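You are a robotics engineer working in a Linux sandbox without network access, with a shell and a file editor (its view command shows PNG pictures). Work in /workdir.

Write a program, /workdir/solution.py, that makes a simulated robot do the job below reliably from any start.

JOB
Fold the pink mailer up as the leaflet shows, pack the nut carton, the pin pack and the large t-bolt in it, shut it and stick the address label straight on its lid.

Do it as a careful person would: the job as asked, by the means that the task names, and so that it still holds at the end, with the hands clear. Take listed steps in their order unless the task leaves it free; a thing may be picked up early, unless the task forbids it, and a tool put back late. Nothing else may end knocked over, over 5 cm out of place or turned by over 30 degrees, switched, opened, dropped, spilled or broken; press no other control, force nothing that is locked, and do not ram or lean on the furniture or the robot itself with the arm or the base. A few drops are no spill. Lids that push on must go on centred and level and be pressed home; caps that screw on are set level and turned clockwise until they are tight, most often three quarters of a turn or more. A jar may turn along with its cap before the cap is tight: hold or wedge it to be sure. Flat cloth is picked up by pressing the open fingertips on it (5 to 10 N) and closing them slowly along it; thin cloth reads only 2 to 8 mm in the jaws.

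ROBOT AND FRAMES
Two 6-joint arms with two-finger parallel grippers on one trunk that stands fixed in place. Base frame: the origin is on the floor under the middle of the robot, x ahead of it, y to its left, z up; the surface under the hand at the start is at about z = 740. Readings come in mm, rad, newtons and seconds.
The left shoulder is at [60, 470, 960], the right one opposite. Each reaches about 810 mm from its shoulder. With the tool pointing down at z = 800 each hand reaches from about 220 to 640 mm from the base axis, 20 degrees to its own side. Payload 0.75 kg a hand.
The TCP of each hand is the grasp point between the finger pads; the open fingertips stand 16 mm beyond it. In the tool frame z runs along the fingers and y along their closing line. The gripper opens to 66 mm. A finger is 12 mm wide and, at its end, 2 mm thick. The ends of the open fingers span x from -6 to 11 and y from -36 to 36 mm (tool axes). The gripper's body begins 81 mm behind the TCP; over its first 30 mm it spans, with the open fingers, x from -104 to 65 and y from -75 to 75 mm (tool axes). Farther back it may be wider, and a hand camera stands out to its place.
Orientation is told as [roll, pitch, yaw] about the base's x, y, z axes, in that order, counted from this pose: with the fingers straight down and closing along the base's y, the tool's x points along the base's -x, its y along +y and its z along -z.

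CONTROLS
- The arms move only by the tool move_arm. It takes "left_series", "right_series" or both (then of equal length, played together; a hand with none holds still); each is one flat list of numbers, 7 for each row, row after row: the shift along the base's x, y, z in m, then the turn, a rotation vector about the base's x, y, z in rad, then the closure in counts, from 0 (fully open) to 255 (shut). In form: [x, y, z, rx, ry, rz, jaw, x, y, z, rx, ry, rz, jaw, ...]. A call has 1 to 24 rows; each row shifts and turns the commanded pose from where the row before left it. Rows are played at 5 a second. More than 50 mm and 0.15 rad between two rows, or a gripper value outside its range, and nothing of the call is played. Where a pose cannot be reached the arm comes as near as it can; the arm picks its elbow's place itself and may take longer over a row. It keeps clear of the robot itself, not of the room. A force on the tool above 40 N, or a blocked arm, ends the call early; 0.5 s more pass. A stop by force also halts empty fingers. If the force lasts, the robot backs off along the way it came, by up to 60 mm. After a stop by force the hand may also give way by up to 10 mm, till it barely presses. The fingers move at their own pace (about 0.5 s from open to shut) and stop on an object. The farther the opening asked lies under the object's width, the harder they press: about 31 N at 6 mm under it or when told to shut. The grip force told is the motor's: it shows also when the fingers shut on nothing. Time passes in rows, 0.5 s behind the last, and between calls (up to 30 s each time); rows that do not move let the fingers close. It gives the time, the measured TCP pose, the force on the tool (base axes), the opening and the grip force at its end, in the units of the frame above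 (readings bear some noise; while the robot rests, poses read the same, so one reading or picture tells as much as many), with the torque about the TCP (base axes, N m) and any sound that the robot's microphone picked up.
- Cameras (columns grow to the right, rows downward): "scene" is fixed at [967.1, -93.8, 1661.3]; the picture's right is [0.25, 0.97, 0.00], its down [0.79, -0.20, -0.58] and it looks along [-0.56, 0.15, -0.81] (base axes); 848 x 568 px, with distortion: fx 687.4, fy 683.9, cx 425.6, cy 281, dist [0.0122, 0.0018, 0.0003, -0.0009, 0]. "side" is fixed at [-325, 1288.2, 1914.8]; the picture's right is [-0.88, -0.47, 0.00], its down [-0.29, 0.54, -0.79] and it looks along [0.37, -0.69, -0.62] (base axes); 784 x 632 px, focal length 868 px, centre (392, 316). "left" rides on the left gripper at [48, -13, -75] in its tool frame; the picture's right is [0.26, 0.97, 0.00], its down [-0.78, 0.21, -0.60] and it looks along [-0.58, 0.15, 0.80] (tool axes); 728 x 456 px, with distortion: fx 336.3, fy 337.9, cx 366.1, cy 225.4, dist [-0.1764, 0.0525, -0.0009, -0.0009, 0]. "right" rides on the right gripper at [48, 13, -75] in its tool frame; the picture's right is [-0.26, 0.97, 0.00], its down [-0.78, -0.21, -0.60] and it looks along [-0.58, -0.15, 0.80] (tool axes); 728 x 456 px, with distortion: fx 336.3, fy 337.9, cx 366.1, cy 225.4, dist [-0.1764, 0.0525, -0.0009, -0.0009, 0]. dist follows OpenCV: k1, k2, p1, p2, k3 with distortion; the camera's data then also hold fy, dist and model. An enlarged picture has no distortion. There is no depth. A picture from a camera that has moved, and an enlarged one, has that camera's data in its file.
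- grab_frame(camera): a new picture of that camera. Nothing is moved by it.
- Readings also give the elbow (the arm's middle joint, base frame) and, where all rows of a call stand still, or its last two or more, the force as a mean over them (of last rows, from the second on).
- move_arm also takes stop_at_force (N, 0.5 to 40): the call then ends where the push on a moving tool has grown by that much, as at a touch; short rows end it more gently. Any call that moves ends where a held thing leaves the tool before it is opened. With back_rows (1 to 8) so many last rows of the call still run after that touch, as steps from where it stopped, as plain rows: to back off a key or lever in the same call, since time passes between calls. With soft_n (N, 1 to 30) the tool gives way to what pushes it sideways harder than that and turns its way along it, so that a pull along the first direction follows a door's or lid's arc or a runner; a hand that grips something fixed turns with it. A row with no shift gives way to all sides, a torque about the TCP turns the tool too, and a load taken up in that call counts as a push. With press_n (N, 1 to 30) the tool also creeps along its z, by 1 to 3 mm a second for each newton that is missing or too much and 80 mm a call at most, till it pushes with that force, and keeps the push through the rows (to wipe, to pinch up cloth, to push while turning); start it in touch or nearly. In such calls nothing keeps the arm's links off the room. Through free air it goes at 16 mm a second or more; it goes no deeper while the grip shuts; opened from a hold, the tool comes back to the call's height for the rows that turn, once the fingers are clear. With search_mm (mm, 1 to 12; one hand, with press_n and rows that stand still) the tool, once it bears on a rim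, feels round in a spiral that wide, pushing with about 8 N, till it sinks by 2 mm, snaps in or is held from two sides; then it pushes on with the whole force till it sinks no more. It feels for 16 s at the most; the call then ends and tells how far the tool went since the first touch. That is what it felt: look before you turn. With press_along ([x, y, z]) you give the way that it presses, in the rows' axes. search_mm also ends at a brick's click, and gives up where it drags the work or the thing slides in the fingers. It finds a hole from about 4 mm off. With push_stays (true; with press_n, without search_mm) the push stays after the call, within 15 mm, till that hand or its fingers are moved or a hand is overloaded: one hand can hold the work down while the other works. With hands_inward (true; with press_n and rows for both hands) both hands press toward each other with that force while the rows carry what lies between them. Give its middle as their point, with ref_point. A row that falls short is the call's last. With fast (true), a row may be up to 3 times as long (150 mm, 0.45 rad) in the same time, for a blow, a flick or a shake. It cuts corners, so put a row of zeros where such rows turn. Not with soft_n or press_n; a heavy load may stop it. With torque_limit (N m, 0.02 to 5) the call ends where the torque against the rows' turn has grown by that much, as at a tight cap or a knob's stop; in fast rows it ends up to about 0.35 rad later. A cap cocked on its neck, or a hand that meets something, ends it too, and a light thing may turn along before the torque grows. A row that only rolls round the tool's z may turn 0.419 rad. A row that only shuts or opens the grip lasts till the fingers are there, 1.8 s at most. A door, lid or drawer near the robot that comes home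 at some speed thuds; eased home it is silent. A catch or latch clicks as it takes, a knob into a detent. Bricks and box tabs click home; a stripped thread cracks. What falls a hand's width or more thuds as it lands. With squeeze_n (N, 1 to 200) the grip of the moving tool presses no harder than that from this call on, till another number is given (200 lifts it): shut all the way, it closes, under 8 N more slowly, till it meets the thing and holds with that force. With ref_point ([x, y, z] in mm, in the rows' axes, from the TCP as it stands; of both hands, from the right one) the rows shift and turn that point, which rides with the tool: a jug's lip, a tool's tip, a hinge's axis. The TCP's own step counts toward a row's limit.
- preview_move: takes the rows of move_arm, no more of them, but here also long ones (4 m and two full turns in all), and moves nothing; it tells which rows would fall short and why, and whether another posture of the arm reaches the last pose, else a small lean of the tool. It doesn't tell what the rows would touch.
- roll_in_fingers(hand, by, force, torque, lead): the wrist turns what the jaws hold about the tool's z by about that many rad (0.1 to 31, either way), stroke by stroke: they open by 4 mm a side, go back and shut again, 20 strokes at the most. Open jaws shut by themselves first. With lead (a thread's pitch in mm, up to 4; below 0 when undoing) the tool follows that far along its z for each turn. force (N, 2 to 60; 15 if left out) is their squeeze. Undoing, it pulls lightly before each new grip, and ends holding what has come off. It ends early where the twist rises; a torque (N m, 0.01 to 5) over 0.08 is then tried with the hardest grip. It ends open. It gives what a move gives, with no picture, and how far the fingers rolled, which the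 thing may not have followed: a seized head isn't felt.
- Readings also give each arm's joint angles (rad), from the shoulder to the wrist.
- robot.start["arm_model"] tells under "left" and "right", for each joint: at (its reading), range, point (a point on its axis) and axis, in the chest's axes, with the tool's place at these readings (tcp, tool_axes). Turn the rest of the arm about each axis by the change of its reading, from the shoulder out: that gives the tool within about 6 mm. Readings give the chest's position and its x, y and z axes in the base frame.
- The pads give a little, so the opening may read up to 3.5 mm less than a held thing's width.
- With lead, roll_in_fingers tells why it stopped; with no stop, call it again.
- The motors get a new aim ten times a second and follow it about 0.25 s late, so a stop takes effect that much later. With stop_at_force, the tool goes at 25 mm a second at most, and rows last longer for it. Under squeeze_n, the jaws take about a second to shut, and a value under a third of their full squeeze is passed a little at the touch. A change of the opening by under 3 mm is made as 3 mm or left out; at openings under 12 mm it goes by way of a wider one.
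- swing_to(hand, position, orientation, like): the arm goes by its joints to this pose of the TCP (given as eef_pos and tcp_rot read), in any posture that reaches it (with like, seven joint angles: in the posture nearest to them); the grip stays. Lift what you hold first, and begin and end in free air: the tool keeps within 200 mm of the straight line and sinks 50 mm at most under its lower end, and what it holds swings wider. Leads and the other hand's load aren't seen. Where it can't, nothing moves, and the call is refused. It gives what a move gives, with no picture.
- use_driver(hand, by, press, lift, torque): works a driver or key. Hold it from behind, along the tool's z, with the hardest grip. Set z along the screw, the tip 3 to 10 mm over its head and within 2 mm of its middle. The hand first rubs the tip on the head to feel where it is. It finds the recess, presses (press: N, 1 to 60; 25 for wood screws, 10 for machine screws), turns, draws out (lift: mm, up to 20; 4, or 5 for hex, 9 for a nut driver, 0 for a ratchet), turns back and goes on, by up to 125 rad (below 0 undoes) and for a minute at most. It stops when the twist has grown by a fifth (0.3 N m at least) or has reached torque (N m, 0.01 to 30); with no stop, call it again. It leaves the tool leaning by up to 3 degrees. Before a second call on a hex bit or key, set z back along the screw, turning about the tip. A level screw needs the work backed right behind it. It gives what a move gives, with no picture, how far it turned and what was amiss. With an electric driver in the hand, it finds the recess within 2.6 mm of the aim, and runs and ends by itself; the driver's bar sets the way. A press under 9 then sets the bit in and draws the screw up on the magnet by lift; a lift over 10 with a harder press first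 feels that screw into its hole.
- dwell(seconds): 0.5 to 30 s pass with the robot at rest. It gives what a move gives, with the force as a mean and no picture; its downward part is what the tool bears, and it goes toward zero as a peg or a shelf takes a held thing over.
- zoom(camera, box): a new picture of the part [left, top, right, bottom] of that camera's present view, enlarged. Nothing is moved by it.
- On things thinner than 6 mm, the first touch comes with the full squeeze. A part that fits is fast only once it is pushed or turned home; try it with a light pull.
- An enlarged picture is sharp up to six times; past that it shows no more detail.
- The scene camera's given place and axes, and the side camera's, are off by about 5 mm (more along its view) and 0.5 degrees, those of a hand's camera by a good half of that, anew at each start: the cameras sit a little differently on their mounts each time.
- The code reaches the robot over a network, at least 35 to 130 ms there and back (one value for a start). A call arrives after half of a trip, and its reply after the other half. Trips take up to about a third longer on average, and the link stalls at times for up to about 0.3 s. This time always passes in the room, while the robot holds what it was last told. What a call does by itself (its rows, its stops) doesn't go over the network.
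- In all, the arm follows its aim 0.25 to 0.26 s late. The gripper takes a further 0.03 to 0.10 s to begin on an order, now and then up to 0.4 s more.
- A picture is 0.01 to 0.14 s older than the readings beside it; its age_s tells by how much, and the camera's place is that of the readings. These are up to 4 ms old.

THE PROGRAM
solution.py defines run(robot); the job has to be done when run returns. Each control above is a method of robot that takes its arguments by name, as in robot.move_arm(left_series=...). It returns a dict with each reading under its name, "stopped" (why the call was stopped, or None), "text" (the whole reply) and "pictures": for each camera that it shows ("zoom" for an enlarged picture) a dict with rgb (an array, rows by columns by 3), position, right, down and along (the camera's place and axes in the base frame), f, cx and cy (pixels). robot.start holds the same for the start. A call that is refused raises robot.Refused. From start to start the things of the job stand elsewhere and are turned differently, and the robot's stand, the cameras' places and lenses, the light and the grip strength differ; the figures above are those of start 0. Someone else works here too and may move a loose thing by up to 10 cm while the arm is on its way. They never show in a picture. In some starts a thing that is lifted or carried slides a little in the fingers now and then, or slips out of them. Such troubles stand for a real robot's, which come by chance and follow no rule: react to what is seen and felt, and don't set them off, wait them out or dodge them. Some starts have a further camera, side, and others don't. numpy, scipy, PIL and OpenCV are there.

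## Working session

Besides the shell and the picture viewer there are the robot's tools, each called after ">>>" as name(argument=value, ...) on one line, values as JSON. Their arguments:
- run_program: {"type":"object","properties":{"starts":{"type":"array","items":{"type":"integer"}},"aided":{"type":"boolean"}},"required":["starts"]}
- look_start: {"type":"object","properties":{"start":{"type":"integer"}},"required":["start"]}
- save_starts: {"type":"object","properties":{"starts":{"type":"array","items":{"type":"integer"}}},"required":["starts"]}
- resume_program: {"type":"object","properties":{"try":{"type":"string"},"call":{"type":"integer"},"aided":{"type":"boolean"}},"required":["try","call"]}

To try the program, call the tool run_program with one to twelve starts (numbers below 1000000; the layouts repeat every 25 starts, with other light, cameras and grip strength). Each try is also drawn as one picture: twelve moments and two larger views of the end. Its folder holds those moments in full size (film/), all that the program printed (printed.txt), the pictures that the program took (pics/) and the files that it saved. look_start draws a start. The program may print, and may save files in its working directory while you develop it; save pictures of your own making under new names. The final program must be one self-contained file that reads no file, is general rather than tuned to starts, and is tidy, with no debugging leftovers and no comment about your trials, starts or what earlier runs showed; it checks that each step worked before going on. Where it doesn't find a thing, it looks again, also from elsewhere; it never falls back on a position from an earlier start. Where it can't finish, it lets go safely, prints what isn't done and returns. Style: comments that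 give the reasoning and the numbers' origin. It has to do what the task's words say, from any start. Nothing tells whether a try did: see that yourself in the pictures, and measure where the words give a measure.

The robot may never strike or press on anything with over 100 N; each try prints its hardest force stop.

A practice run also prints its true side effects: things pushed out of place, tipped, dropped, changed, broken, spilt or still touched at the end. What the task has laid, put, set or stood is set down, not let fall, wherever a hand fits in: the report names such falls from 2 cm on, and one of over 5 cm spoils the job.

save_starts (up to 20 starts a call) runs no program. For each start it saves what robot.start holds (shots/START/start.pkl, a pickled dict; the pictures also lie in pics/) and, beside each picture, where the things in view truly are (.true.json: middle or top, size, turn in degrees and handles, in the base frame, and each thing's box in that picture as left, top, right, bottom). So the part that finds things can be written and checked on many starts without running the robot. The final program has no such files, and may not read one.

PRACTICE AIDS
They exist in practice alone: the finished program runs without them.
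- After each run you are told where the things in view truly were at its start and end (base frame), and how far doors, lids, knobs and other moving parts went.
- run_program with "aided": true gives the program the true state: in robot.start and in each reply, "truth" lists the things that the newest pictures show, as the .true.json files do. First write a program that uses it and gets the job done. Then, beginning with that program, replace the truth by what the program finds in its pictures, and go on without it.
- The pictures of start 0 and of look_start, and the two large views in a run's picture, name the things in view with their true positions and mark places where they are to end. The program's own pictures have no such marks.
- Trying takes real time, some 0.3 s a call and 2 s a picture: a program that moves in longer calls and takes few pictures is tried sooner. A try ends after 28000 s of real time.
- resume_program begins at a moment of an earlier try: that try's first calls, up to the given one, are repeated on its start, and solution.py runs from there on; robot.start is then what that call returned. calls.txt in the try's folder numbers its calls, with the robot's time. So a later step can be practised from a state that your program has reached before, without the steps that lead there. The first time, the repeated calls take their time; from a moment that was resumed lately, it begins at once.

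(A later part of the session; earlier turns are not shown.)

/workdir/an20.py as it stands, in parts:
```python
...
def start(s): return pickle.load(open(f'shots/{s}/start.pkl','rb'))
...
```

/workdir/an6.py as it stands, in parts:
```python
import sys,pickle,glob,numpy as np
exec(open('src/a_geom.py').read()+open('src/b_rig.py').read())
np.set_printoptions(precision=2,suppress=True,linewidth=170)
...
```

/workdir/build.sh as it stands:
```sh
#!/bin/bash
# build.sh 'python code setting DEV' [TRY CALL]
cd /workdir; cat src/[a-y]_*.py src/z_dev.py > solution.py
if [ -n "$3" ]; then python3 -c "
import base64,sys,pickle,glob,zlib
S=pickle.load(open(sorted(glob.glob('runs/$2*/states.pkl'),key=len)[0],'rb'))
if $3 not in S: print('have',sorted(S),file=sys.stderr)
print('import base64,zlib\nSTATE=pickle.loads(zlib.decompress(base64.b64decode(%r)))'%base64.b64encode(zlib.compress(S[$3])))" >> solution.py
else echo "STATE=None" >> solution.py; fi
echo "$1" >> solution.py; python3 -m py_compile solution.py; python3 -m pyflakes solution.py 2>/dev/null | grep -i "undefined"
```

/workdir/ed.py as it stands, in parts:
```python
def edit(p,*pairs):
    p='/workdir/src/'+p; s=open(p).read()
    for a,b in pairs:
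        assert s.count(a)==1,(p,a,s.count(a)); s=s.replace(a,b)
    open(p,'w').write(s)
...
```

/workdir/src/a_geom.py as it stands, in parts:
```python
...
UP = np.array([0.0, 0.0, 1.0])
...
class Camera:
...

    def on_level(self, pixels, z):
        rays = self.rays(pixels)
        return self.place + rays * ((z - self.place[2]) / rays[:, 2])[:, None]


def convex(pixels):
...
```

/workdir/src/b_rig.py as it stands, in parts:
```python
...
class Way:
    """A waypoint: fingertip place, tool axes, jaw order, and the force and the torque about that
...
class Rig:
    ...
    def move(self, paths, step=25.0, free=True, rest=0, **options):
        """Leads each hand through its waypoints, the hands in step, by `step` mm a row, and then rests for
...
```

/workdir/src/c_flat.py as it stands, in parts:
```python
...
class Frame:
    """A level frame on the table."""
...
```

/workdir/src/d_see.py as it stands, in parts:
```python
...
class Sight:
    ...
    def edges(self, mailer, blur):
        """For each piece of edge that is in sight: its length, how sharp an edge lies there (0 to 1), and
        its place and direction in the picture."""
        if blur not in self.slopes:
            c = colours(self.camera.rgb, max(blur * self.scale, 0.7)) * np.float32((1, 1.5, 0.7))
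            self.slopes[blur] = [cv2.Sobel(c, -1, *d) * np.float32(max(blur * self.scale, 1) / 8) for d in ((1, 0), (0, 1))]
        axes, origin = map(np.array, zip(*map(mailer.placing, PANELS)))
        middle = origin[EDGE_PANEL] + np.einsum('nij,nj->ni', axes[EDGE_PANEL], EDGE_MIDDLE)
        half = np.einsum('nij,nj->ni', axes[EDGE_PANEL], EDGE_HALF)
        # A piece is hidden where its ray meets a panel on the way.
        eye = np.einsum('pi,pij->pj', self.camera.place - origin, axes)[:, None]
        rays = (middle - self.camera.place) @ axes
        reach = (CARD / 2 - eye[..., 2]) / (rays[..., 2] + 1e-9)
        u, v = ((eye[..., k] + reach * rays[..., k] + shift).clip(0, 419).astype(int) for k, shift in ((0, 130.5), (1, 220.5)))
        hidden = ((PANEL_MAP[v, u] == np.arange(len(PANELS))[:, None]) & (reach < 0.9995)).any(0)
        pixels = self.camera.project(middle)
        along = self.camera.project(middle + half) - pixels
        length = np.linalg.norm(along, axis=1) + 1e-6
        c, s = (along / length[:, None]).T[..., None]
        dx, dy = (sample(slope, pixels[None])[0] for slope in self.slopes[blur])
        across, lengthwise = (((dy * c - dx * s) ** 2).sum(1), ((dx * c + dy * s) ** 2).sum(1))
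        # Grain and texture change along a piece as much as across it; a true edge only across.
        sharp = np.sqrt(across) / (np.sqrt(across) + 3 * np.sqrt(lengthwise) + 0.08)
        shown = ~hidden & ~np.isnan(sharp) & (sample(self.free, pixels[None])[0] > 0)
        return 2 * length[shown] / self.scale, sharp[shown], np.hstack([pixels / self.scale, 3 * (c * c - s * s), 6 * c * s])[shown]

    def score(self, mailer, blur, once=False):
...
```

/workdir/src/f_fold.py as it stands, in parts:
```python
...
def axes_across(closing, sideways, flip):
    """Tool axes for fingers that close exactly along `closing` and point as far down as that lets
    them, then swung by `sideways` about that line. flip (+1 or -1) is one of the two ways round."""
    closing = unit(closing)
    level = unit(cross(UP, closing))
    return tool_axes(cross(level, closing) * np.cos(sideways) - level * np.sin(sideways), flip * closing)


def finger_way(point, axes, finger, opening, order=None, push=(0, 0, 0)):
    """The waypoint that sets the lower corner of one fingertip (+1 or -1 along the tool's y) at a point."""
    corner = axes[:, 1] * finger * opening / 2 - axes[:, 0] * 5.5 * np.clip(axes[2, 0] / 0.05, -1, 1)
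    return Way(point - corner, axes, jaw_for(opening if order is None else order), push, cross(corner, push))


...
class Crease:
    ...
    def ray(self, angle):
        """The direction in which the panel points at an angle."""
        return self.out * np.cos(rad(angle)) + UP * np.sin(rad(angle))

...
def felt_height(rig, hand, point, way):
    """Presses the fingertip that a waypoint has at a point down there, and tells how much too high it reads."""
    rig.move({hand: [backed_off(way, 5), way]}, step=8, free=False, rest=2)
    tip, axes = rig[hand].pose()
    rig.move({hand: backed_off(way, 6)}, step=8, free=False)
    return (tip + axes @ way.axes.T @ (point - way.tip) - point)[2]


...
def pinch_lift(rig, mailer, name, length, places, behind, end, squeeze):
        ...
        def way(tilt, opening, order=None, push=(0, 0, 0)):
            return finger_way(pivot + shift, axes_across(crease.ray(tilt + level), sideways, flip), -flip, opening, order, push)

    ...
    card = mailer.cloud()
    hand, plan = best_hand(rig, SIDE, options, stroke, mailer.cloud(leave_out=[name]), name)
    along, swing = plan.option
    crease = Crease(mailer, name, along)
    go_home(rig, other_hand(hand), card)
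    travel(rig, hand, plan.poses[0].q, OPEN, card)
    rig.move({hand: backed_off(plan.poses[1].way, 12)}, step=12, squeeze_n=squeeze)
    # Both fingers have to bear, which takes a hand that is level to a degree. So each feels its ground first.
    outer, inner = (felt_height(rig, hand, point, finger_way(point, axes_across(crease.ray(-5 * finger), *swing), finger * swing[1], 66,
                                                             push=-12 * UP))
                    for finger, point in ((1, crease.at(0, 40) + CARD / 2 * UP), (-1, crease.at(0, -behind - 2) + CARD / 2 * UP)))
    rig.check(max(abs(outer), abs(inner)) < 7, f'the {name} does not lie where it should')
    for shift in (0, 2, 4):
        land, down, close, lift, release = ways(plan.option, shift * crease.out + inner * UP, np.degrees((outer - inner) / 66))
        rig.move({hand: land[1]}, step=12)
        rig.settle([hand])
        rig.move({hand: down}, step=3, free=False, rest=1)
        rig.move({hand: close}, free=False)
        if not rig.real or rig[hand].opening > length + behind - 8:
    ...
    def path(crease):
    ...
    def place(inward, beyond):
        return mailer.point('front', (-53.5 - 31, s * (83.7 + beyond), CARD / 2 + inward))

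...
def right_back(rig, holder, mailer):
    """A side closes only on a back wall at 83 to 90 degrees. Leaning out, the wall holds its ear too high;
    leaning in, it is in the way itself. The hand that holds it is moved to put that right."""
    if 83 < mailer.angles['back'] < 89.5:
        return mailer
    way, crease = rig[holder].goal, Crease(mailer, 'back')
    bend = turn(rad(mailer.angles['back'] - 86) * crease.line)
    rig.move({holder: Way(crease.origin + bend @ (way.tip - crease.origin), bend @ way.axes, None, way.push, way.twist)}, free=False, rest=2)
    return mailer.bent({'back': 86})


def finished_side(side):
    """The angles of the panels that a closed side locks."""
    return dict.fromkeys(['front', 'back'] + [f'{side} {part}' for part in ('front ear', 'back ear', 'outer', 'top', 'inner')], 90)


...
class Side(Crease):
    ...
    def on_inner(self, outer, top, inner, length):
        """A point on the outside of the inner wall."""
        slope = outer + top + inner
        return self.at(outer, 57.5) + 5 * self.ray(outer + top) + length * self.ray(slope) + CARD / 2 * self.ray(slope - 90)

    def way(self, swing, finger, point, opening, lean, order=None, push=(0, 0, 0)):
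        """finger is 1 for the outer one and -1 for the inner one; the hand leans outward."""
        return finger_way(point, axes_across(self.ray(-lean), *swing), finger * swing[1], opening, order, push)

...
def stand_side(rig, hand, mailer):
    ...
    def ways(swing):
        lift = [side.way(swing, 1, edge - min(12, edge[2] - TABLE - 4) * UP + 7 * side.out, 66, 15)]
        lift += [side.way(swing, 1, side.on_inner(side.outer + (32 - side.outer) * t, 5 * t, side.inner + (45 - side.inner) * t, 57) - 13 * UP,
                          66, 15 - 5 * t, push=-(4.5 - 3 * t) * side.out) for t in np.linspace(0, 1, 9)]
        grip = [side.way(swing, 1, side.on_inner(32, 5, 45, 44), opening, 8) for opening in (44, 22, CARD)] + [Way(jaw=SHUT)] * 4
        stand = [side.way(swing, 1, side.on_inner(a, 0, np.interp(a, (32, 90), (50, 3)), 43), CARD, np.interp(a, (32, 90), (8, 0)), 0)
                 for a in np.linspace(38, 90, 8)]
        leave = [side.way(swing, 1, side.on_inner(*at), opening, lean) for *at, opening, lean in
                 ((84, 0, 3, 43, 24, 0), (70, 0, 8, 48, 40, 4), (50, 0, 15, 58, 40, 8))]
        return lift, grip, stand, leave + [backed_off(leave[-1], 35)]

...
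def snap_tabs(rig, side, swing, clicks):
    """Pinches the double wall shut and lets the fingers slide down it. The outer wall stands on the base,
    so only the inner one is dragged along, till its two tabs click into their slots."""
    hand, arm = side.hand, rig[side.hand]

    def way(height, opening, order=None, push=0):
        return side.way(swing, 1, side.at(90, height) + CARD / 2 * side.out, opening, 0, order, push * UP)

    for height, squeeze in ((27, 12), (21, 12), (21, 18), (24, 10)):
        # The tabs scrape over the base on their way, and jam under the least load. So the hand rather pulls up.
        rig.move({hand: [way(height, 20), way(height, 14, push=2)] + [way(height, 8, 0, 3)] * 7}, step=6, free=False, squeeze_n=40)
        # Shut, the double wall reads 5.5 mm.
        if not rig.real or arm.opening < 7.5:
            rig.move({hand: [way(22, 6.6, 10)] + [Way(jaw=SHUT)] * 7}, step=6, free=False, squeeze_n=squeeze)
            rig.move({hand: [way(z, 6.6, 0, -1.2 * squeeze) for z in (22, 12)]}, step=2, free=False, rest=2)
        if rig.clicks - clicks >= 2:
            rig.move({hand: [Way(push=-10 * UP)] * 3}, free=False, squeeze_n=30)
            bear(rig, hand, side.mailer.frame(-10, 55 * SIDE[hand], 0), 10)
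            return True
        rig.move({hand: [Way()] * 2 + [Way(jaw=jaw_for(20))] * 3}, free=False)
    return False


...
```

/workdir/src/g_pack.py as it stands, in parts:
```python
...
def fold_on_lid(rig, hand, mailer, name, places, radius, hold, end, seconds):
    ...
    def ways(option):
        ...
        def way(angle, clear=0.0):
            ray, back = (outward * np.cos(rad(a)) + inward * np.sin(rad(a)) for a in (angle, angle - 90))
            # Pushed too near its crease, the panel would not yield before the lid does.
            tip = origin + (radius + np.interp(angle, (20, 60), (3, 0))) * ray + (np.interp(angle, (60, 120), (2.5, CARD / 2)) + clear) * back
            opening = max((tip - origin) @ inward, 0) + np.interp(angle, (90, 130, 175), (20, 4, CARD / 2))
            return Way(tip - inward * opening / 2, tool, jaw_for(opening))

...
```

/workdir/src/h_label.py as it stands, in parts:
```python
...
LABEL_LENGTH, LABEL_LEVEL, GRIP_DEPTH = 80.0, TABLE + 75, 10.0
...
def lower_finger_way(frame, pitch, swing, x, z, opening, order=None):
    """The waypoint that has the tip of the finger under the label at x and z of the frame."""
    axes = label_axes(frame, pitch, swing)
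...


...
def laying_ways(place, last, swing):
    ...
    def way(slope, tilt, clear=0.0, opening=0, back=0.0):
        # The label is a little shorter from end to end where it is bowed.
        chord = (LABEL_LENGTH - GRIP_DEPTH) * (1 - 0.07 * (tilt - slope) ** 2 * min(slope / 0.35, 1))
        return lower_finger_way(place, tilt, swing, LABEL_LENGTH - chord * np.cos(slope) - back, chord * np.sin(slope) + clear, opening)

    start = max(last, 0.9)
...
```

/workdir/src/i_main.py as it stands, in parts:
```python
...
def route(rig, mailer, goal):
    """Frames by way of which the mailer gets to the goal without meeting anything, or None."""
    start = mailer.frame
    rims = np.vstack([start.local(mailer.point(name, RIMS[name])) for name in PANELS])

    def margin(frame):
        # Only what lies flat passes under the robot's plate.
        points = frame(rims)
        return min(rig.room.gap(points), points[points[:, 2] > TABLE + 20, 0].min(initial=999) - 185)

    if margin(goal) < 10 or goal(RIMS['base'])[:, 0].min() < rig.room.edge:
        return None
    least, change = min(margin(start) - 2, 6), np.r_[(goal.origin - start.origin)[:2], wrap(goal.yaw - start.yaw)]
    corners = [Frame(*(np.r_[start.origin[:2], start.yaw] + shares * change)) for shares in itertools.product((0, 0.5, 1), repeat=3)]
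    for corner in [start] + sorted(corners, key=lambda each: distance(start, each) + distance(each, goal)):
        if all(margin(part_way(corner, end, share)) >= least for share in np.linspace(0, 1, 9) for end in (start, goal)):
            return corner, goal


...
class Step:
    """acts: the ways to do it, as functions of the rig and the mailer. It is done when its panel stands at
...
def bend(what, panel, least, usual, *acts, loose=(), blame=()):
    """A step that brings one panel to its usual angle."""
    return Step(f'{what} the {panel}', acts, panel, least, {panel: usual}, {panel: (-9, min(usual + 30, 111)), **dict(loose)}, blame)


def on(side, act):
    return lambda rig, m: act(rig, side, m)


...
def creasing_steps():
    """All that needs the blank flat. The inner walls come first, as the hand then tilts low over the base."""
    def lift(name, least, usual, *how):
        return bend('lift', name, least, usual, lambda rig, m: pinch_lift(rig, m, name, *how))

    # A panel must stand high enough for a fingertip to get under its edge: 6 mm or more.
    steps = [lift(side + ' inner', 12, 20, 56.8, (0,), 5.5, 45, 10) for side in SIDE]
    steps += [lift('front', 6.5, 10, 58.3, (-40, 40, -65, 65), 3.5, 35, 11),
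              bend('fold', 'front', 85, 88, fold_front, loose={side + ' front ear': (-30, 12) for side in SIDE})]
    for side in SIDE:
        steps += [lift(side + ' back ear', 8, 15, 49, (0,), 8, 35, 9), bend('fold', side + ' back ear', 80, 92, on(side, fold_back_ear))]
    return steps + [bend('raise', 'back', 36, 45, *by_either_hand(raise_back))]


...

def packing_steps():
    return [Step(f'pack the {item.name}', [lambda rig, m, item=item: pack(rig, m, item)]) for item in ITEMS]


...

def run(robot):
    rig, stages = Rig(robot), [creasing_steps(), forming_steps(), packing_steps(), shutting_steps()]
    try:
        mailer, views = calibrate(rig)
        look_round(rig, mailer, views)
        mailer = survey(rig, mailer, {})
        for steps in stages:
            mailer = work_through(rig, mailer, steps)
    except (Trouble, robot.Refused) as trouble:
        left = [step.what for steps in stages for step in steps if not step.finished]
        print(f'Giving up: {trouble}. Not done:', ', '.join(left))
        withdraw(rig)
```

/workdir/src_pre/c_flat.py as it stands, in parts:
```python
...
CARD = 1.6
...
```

```bash
cd /workdir && rm -rf src_pre && cp -r src src_pre && cat > /tmp/t.py <<'EOF'
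import sys; sys.path.insert(0,'/workdir')
from ed import *
edit('a_geom.py',('''
    def on_level(self, pixels, z):
        rays = self.rays(pixels)
        return self.place + rays * ((z - self.place[2]) / rays[:, 2])[:, None]
''',''))
edit('d_see.py',('''        return 2 * length[shown] / self.scale, sharp[shown], np.hstack([pixels / self.scale, 3 * (c * c - s * s), 6 * c * s])[shown]
''','''        where = np.hstack([pixels / self.scale, 3 * (c * c - s * s), 6 * c * s])
        return 2 * length[shown] / self.scale, sharp[shown], where[shown]
'''))
edit('f_fold.py',('''    outer, inner = (felt_height(rig, hand, point, finger_way(point, axes_across(crease.ray(-5 * finger), *swing), finger * swing[1], 66,
                                                             push=-12 * UP))
''','''    outer, inner = (felt_height(rig, hand, point, finger_way(point, axes_across(crease.ray(-5 * finger), *swing),
                                                             finger * swing[1], 66, push=-12 * UP))
'''),
('''    rig.move({holder: Way(crease.origin + bend @ (way.tip - crease.origin), bend @ way.axes, None, way.push, way.twist)}, free=False, rest=2)
''','''    tip = crease.origin + bend @ (way.tip - crease.origin)
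    rig.move({holder: Way(tip, bend @ way.axes, None, way.push, way.twist)}, free=False, rest=2)
'''),
('''    return dict.fromkeys(['front', 'back'] + [f'{side} {part}' for part in ('front ear', 'back ear', 'outer', 'top', 'inner')], 90)
''','''    parts = 'front ear', 'back ear', 'outer', 'top', 'inner'
    return dict.fromkeys(['front', 'back'] + [f'{side} {part}' for part in parts], 90)
'''),
('''        lift += [side.way(swing, 1, side.on_inner(side.outer + (32 - side.outer) * t, 5 * t, side.inner + (45 - side.inner) * t, 57) - 13 * UP,
                          66, 15 - 5 * t, push=-(4.5 - 3 * t) * side.out) for t in np.linspace(0, 1, 9)]
''','''        for t in np.linspace(0, 1, 9):
            tip = side.on_inner(side.outer + (32 - side.outer) * t, 5 * t, side.inner + (45 - side.inner) * t, 57)
            lift.append(side.way(swing, 1, tip - 13 * UP, 66, 15 - 5 * t, push=-(4.5 - 3 * t) * side.out))
'''),
('''        stand = [side.way(swing, 1, side.on_inner(a, 0, np.interp(a, (32, 90), (50, 3)), 43), CARD, np.interp(a, (32, 90), (8, 0)), 0)
                 for a in np.linspace(38, 90, 8)]
''','''        stand = [side.way(swing, 1, side.on_inner(a, 0, np.interp(a, (32, 90), (50, 3)), 43), CARD,
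                          np.interp(a, (32, 90), (8, 0)), 0) for a in np.linspace(38, 90, 8)]
'''),
('''        rig.move({hand: [way(height, 20), way(height, 14, push=2)] + [way(height, 8, 0, 3)] * 7}, step=6, free=False, squeeze_n=40)
''','''        pinch = [way(height, 20), way(height, 14, push=2)] + [way(height, 8, 0, 3)] * 7
        rig.move({hand: pinch}, step=6, free=False, squeeze_n=40)
'''))
edit('g_pack.py',('''            tip = origin + (radius + np.interp(angle, (20, 60), (3, 0))) * ray + (np.interp(angle, (60, 120), (2.5, CARD / 2)) + clear) * back
''','''            reach = radius + np.interp(angle, (20, 60), (3, 0))
            tip = origin + reach * ray + (np.interp(angle, (60, 120), (2.5, CARD / 2)) + clear) * back
'''))
edit('h_label.py',('''        return lower_finger_way(place, tilt, swing, LABEL_LENGTH - chord * np.cos(slope) - back, chord * np.sin(slope) + clear, opening)
''','''        along, height = LABEL_LENGTH - chord * np.cos(slope) - back, chord * np.sin(slope) + clear
        return lower_finger_way(place, tilt, swing, along, height, opening)
'''))
edit('i_main.py',('''    corners = [Frame(*(np.r_[start.origin[:2], start.yaw] + shares * change)) for shares in itertools.product((0, 0.5, 1), repeat=3)]
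''','''    first = np.r_[start.origin[:2], start.yaw]
    corners = [Frame(*(first + shares * change)) for shares in itertools.product((0, 0.5, 1), repeat=3)]
'''),
('''    return Step(f'{what} the {panel}', acts, panel, least, {panel: usual}, {panel: (-9, min(usual + 30, 111)), **dict(loose)}, blame)
''','''    loose = {panel: (-9, min(usual + 30, 111)), **dict(loose)}
    return Step(f'{what} the {panel}', acts, panel, least, {panel: usual}, loose, blame)
'''),
('''        steps += [lift(side + ' back ear', 8, 15, 49, (0,), 8, 35, 9), bend('fold', side + ' back ear', 80, 92, on(side, fold_back_ear))]
''','''        steps += [lift(side + ' back ear', 8, 15, 49, (0,), 8, 35, 9),
                  bend('fold', side + ' back ear', 80, 92, on(side, fold_back_ear))]
'''),
('''def packing_steps():
''','''def packing_steps():
    """The things go in in the order in which the job names them."""
'''),
('''def run(robot):
''','''def run(robot):
    """Calibrates the arms, looks over the table and works through the four stages of the job."""
'''))
EOF
python /tmp/t.py && grep -n "^ITEMS" -A6 src/e_things.py; grep -n "pinch\b" src/f_fold.py | head -20; grep -n "reach\b" src/g_pack.py; grep -n "tip" src/f_fold.py | sed -n 1,60p | grep -n "4[45][0-9]"; awk 'length>130 {print FILENAME": "FNR": "length}' src/[a-y]_*.py; python same.py src_pre src | head -40
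```

```text
32:ITEMS = [Item('nut carton', 30, 0, 8, 0, ('blue', (-39, -15, 0), (39, 15, 17)), (None, (-34, -12, 17), (34, 12, 17))),
33-         Item('pin pack', 20, 3, 8, -43, ('yellow', (-35, -10, 0), (27, 10, 17)), ('grey', (28, -10, 2), (35, 10, 17)),
34-              (None, (-28, -5, 18), (27, 5, 18))),
35-         Item('large t-bolt', 16, 9, 25, 42, ('steel', (-45, -7.5, 6), (35, 7.5, 10)), ('steel', (35, -17, 1), (45, 17, 15)))]
36-BOARD = Thing('board', ('brown', (-60, -95, 0), (60, 95, 12)), (None, (-42, -82, 12), (42, 82, 12)))
37-# The origin of the feeder lies under the middle of the label's free end.
38-FEEDER = Thing('label', ('grey', (23, -59, 0), (143, 59, 65)), ('dark', (34, -58, 75), (138, 58, 75)),
581:        pinch = [way(height, 20), way(height, 14, push=2)] + [way(height, 8, 0, 3)] * 7
582:        rig.move({hand: pinch}, step=6, free=False, squeeze_n=40)
134:            reach = radius + np.interp(angle, (20, 60), (3, 0))
135:            tip = origin + reach * ray + (np.interp(angle, (60, 120), (2.5, CARD / 2)) + clear) * back
158:def on_lid(mailer, angle, reach, v):
160:    return mailer.bent({'back': 91, 'lid': angle}).point('lid', (111.5 + reach, v, 0))
230:        def pressing(angle, reach, tilt, opening, push):
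232:            return finger_way(on_lid(mailer, angle, reach, v), axes_across(closing, sideways, flip), flip, opening,
235:        def tucking(angle, bend, reach, radius, inward, down):
237:            return pair_way(on_lid(mailer, angle, reach, v), bent.point('flap', (215.5 + radius, v, 0)), sideways, flip,
22:453:            tip = side.on_inner(side.outer + (32 - side.outer) * t, 5 * t, side.inner + (45 - side.inner) * t, 57)
23:454:            lift.append(side.way(swing, 1, tip - 13 * UP, 66, 15 - 5 * t, push=-(4.5 - 3 * t) * side.out))
--- 
+++ 
-
-    def on_level(self, pixels, z):
-        rays = self.rays(pixels)
-        return self.place + rays * ((z - self.place[2]) / rays[:, 2])[:, None]
-        return (2 * length[shown] / self.scale, sharp[shown], np.hstack([pixels / self.scale, 3 * (c * c - s * s), 6 * c * s])[shown])
+        where = np.hstack([pixels / self.scale, 3 * (c * c - s * s), 6 * c * s])
+        return (2 * length[shown] / self.scale, sharp[shown], where[shown])
-    rig.move({holder: Way(crease.origin + bend @ (way.tip - crease.origin), bend @ way.axes, None, way.push, way.twist)}, free=False, rest=2)
+    tip = crease.origin + bend @ (way.tip - crease.origin)
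+    rig.move({holder: Way(tip, bend @ way.axes, None, way.push, way.twist)}, free=False, rest=2)
-    return dict.fromkeys(['front', 'back'] + [f'{side} {part}' for part in ('front ear', 'back ear', 'outer', 'top', 'inner')], 90)
+    parts = ('front ear', 'back ear', 'outer', 'top', 'inner')
+    return dict.fromkeys(['front', 'back'] + [f'{side} {part}' for part in parts], 90)
-        lift += [side.way(swing, 1, side.on_inner(side.outer + (32 - side.outer) * t, 5 * t, side.inner + (45 - side.inner) * t, 57) - 13 * UP, 66, 15 - 5 * t, push=-(4.5 - 3 * t) * side.out) for t i
+        for t in np.linspace(0, 1, 9):
+            tip = side.on_inner(side.outer + (32 - side.outer) * t, 5 * t, side.inner + (45 - side.inner) * t, 57)
+            lift.append(side.way(swing, 1, tip - 13 * UP, 66, 15 - 5 * t, push=-(4.5 - 3 * t) * side.out))
-        rig.move({hand: [way(height, 20), way(height, 14, push=2)] + [way(height, 8, 0, 3)] * 7}, step=6, free=False, squeeze_n=40)
+        pinch = [way(height, 20), way(height, 14, push=2)] + [way(height, 8, 0, 3)] * 7
+        rig.move({hand: pinch}, step=6, free=False, squeeze_n=40)
-            tip = origin + (radius + np.interp(angle, (20, 60), (3, 0))) * ray + (np.interp(angle, (60, 120), (2.5, CARD / 2)) + clear) * back
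+            reach = radius + np.interp(angle, (20, 60), (3, 0))
+            tip = origin + reach * ray + (np.interp(angle, (60, 120), (2.5, CARD / 2)) + clear) * back
-        return lower_finger_way(place, tilt, swing, LABEL_LENGTH - chord * np.cos(slope) - back, chord * np.sin(slope) + clear, opening)
+        along, height = (LABEL_LENGTH - chord * np.cos(slope) - back, chord * np.sin(slope) + clear)
+        return lower_finger_way(place, tilt, swing, along, height, opening)
-    corners = [Frame(*np.r_[start.origin[:2], start.yaw] + shares * change) for shares in itertools.product((0, 0.5, 1), repeat=3)]
+    first = np.r_[start.origin[:2], start.yaw]
+    corners = [Frame(*first + shares * change) for shares in itertools.product((0, 0.5, 1), repeat=3)]
-    return Step(f'{what} the {panel}', acts, panel, least, {panel: usual}, {panel: (-9, min(usual + 30, 111)), **dict(loose)}, blame)
+    loose = {panel: (-9, min(usual + 30, 111)), **dict(loose)}
+    return Step(f'{what} the {panel}', acts, panel, least, {panel: usual}, loose, blame)
```

```bash
cd /workdir && cat seq.py; cat t_lab.py | head -30; cat src/a_geom.py | head -60
```

```text
"""the sequence of poses that the program would choose"""
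from st import *
for s in sys.argv[1:]:
    if '_' in s: rig,M=load(s,min(pickle.load(open(glob.glob(f'runs/{s}*/states.pkl')[0],'rb')))); B=M.frame
    else: rig,B=rig_for(int(s)); M=Mailer(B); rig.room.edge={1:212,8:205,14:255}.get(int(s),160)
    t=time.process_time(); out='%s (%d %d %d)'%(s,*B.origin[:2].round(),round(np.degrees(B.yaw)))
    for steps in (creasing_steps(),forming_steps(),packing_steps(),shutting_steps()):
        for i,st in enumerate(steps):
            c=rehearse(rig,M,st)[0] if i else np.inf
            if c>FAIR:
                F=best_place(rig,M,steps[i:])
                if F is not M.frame:
                    r=Rehearsal(rig,M.frame,HOPELESS)
                    try: slide_to(r,M,F); e=' s%.1f'%r.cost if r.cost>4 else ''
                    except Trouble as x: e=' SLIDE '+str(x)
                    out+='\n    -> (%d,%d,%d)%s'%(*F.origin[:2],round(np.degrees(F.yaw)),e)
                M=Mailer(F,M.angles); c=rehearse(rig,M,st)[0]
            out+=' %s %.1f'%(short(st.what),c)+'!'*int(c>FAIR); M=M.bent(st.usual)
            if st.what.startswith('pack'): rig.room=rig.room.without(ITEMS[i])
    print(out,'%.0fs'%(time.process_time()-t),flush=True)
from vw import *
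for tr,cs in (('059_start1',(792,831,849)),('059_start9',(822,861,879)),('059_start11',(674,692))):
    for c in cs:
        cams,M,loose,T=view(tr,c); F,S=fit_mailer(cams,M,loose); seen,share=refine(LABEL,[View(x) for x in cams],label_place(F))
        print(tr,c,F.frame.local(seen(40,0,0)),round(np.degrees(seen.yaw-F.frame.yaw),1),round(share,2))
import st
rig,M=st.load('059_start9',649)
for x in (250,290,310,340,385,430):
    for y in (-200,0,100):
        set_lookouts(rig,Frame(x,y,0)); print(x,y,[(rig[h].pose(rig[h].lookout)[0].round().tolist(),rig[h].lookout[3:].round(2).tolist()) for h in SIDE])
rig,M=st.load('059_start9',649); S=st.ALL()
m=M
for s in st.shutting_steps():
    t=time.time(); print(s.what,'%.1f'%st.rehearse(rig,m,s)[0],'%.1fs'%(time.time()-t)); m=m.bent(s.usual)
print('repress',st.rehearse(rig,m.bent({'lid':80}),st.shutting_steps()[4])[0])
for mm,name in ((M,'open'),(m,'shut')):
  for x0,x1 in ((385,345),(320,385),(430,385)):
    mm=st.Mailer(st.Frame(x0,-20,-.2),mm.angles); r=st.Rehearsal(rig,mm.frame,st.HOPELESS)
    try: st.slide(r,mm,st.Frame(x1,-10,0)); print(name,x0,x1,'cost',r.cost)
    except st.Trouble as e: print(name,x0,x1,e)
"""Folds the pink mailer, packs the three items in it, shuts it and sticks the address label on its lid.

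The readings of the arms are some millimetres and degrees off, so the arms are first calibrated on
pictures of the flat blank. The job is then a list of steps. Each is rehearsed on a model of the arms
and the table, and where the hands lack room for it the mailer is slid to a better place. After each
step the hands' cameras measure where the mailer lies and how its panels stand, and whatever has not
worked, or has come undone, is done again.

Folded card springs back by about half. So every panel is either folded far beyond its final angle
and held there, or held by one hand until the other has locked it.
"""
import copy
import functools
import itertools
import re

import cv2
import numpy as np
from scipy.optimize import least_squares, minimize
from scipy.spatial.distance import cdist
from scipy.spatial.transform import Rotation

# ---------------------------------------------------------------------------------------------
# Geometry. Lengths are in mm and angles in rad. A pose is a pair (point, 3 x 3 matrix of axes).
# ---------------------------------------------------------------------------------------------
TABLE = 740.0  # the height of the work top, as the task gives it
UP = np.array([0.0, 0.0, 1.0])
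DOWN_TOOL = np.diag([-1.0, 1.0, -1.0])  # the tool's axes where roll, pitch and yaw read 0
SIDE = {'left': 1, 'right': -1}
rad = np.radians


def vec(*x):
    return np.array(x, float)


def cross(a, b):
    return vec(a[1] * b[2] - a[2] * b[1], a[2] * b[0] - a[0] * b[2], a[0] * b[1] - a[1] * b[0])


def unit(v):
    return np.asarray(v, float) / np.linalg.norm(v)


def turn(w):
    """The matrix of a rotation vector."""
    return cv2.Rodrigues(np.asarray(w, float))[0]


def turn_of(axes):
    return Rotation.from_matrix(axes).as_rotvec()


def about_x(a):
    c, s = np.cos(a), np.sin(a)
    return np.array([[1, 0, 0], [0, c, -s], [0, s, c]])


def about_y(a):
    c, s = np.cos(a), np.sin(a)
```

```bash
cd /workdir && sed -n 440,475p src/f_fold.py; sed -n 116,142p src/g_pack.py; sed -n 50,62p src/h_label.py; cat src/[a-y]_*.py > solution.py && python -m py_compile solution.py && time python seq.py 062_start49 && time python t_lab.py 2>&1 | tail -22
```

```text
        _, plan = best_hand(rig, [hand], swings(0.4, 0.1), stroke, card, hand + ' wall', [posed_now(rig[other_hand(hand)])])
        travel(rig, hand, plan.poses[0].q, plan.poses[0].way.jaw, self.mailer.cloud())
        return plan.option


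def stand_side(rig, hand, mailer):
    """Lifts a side by its raised edge, pinches it and holds it upright till it stays half up."""
    side = Side(mailer, hand)
    edge = side.on_inner(side.outer, side.top, side.inner, 57)

    def ways(swing):
        lift = [side.way(swing, 1, edge - min(12, edge[2] - TABLE - 4) * UP + 7 * side.out, 66, 15)]
        for t in np.linspace(0, 1, 9):
            tip = side.on_inner(side.outer + (32 - side.outer) * t, 5 * t, side.inner + (45 - side.inner) * t, 57)
            lift.append(side.way(swing, 1, tip - 13 * UP, 66, 15 - 5 * t, push=-(4.5 - 3 * t) * side.out))
        grip = [side.way(swing, 1, side.on_inner(32, 5, 45, 44), opening, 8) for opening in (44, 22, CARD)] + [Way(jaw=SHUT)] * 4
        stand = [side.way(swing, 1, side.on_inner(a, 0, np.interp(a, (32, 90), (50, 3)), 43), CARD,
                          np.interp(a, (32, 90), (8, 0)), 0) for a in np.linspace(38, 90, 8)]
        leave = [side.way(swing, 1, side.on_inner(*at), opening, lean) for *at, opening, lean in
                 ((84, 0, 3, 43, 24, 0), (70, 0, 8, 48, 40, 4), (50, 0, 15, 58, 40, 8))]
        return lift, grip, stand, leave + [backed_off(leave[-1], 35)]

    def stroke(swing):
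        lift, _, stand, leave = ways(swing)
        return [backed_off(lift[0], 60), lift[0], lift[-1], stand[-1], leave[-1]]

    lift, grip, stand, leave = ways(side.begin(rig, stroke))
    rig.move({hand: lift[0]}, step=12, squeeze_n=10)
    rig.settle([hand], 1.5, 2)
    rig.move({hand: lift[1:] + grip}, step=12, free=False)
    rig.move({hand: stand}, step=12, free=False)
    rig.wait(6)
    rig.move({hand: leave}, step=20, free=False)


def roll_side(rig, hand, mailer):


def fold_on_lid(rig, hand, mailer, name, places, radius, hold, end, seconds):
    """Folds the flap or a wing of the upright lid. Both fingers start behind it; the front one takes
    it round, and the back one stays behind the lid to squeeze against. It is pushed `radius` from its
    crease up to the angle `end`, and held there for `seconds`."""
    _, point, out, _ = PANELS[name]
    axes = mailer.placing('lid')[0]
    outward, inward, start = axes @ vec(*out, 0), axes[:, 2], min(mailer.angles[name], 0)

    def ways(option):
        place, swing, flip = option
        origin = mailer.point('lid', flat(place))
        tool = tool_axes(-turn(swing * inward) @ outward, flip * inward)

        def way(angle, clear=0.0):
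            ray, back = (outward * np.cos(rad(a)) + inward * np.sin(rad(a)) for a in (angle, angle - 90))
            # Pushed too near its crease, the panel would not yield before the lid does.
            reach = radius + np.interp(angle, (20, 60), (3, 0))
            tip = origin + reach * ray + (np.interp(angle, (60, 120), (2.5, CARD / 2)) + clear) * back
            opening = max((tip - origin) @ inward, 0) + np.interp(angle, (90, 130, 175), (20, 4, CARD / 2))
            return Way(tip - inward * opening / 2, tool, jaw_for(opening))

        near, left = way(start, 10), way(0.5 * end, 12)
        enter = [Way(near.tip + 45 * outward, tool, near.jaw), near]
        leave = [way(a, 2) for a in np.linspace(end, 0.6 * end, 4)] + [left, Way(left.tip + 40 * outward, tool, left.jaw)]
        return enter, [way(a) for a in np.linspace(start, end, 13)], leave
    seen, share = refine(LABEL, views, place)
    return seen if share > 0.3 and np.linalg.norm(seen.origin - place.origin) < 35 else None


def laying_ways(place, last, swing):
    """The far end of the label is set on the lid and the rest rolled down from there, the hand ending
    at the pitch `last`. The opened fingers then draw back from under the near end."""
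    def way(slope, tilt, clear=0.0, opening=0, back=0.0):
        # The label is a little shorter from end to end where it is bowed.
        chord = (LABEL_LENGTH - GRIP_DEPTH) * (1 - 0.07 * (tilt - slope) ** 2 * min(slope / 0.35, 1))
        along, height = LABEL_LENGTH - chord * np.cos(slope) - back, chord * np.sin(slope) + clear
        return lower_finger_way(place, tilt, swing, along, height, opening)

062_start49 (326 -201 -26)
    -> (310,-110,-28) lli 2.4 lri 0.5 lf 0.2 ff 1.2 llbe 1.5
    -> (280,-70,8) flbe 2.1 lrbe 0.0 frbe 2.3 rb 2.5
    -> (380,-100,28) flfe 1.1 frfe 1.9 fb 2.7
    -> (370,-30,12) pnc 2.0 ppp 2.8 plt 0.0
    -> (380,-30,4) ff 0.4 flw 1.2 frw 3.0 ll 1.7 sl 1.7 slo 0.1 pld 0.0 59s
340 0 [([310.0, 235.0, 950.0], [0.41, 0.92, -1.05]), ([310.0, -235.0, 950.0], [0.44, 0.93, -1.0])]
340 100 [([310.0, 335.0, 950.0], [0.47, 1.06, -1.41]), ([310.0, -135.0, 950.0], [0.35, 0.87, -0.72])]
385 -200 [([355.0, 35.0, 950.0], [0.26, 0.97, -0.63]), ([355.0, -435.0, 950.0], [0.5, 1.22, -1.71])]
385 0 [([355.0, 235.0, 950.0], [0.42, 0.96, -1.13]), ([355.0, -235.0, 950.0], [0.45, 0.96, -1.08])]
385 100 [([355.0, 335.0, 950.0], [0.47, 1.07, -1.45]), ([355.0, -135.0, 950.0], [0.38, 0.93, -0.8])]
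430 -200 [([360.0, 35.0, 950.0], [0.24, 0.96, -0.57]), ([360.0, -435.0, 950.0], [0.5, 1.2, -1.66])]
430 0 [([360.0, 235.0, 950.0], [0.41, 0.94, -1.07]), ([360.0, -235.0, 950.0], [0.44, 0.95, -1.02])]
430 100 [([360.0, 335.0, 950.0], [0.47, 1.05, -1.39]), ([360.0, -135.0, 950.0], [0.36, 0.91, -0.74])]
fold the flap 0.3 0.2s
fold the left wing 1.2 0.3s
fold the right wing 2.2 0.2s
lower the lid 2.0 0.4s
shut the lid 2.0 0.4s
stick the label on 1.7 0.3s
press the label down 0.0 0.1s
repress 0.2560093820994784
open 385 345 cost 0.045919736241799756
open 320 385 cost 0.04894339109985655
open 430 385 cost 0.04894339109985655
shut 385 345 cost 0.162628711642968
shut 320 385 cost 0.15086974688055196
shut 430 385 cost 0.1919185530527482
real	0m59.280s
user	0m59.109s
sys	0m0.137s

real	0m8.929s
user	0m8.889s
sys	0m0.181s
```

```bash
cd /workdir && rm -rf src_063 && cp -r src src_063 && ./build.sh "DEV.update(keep=True)"
```

```text
(no output)
```

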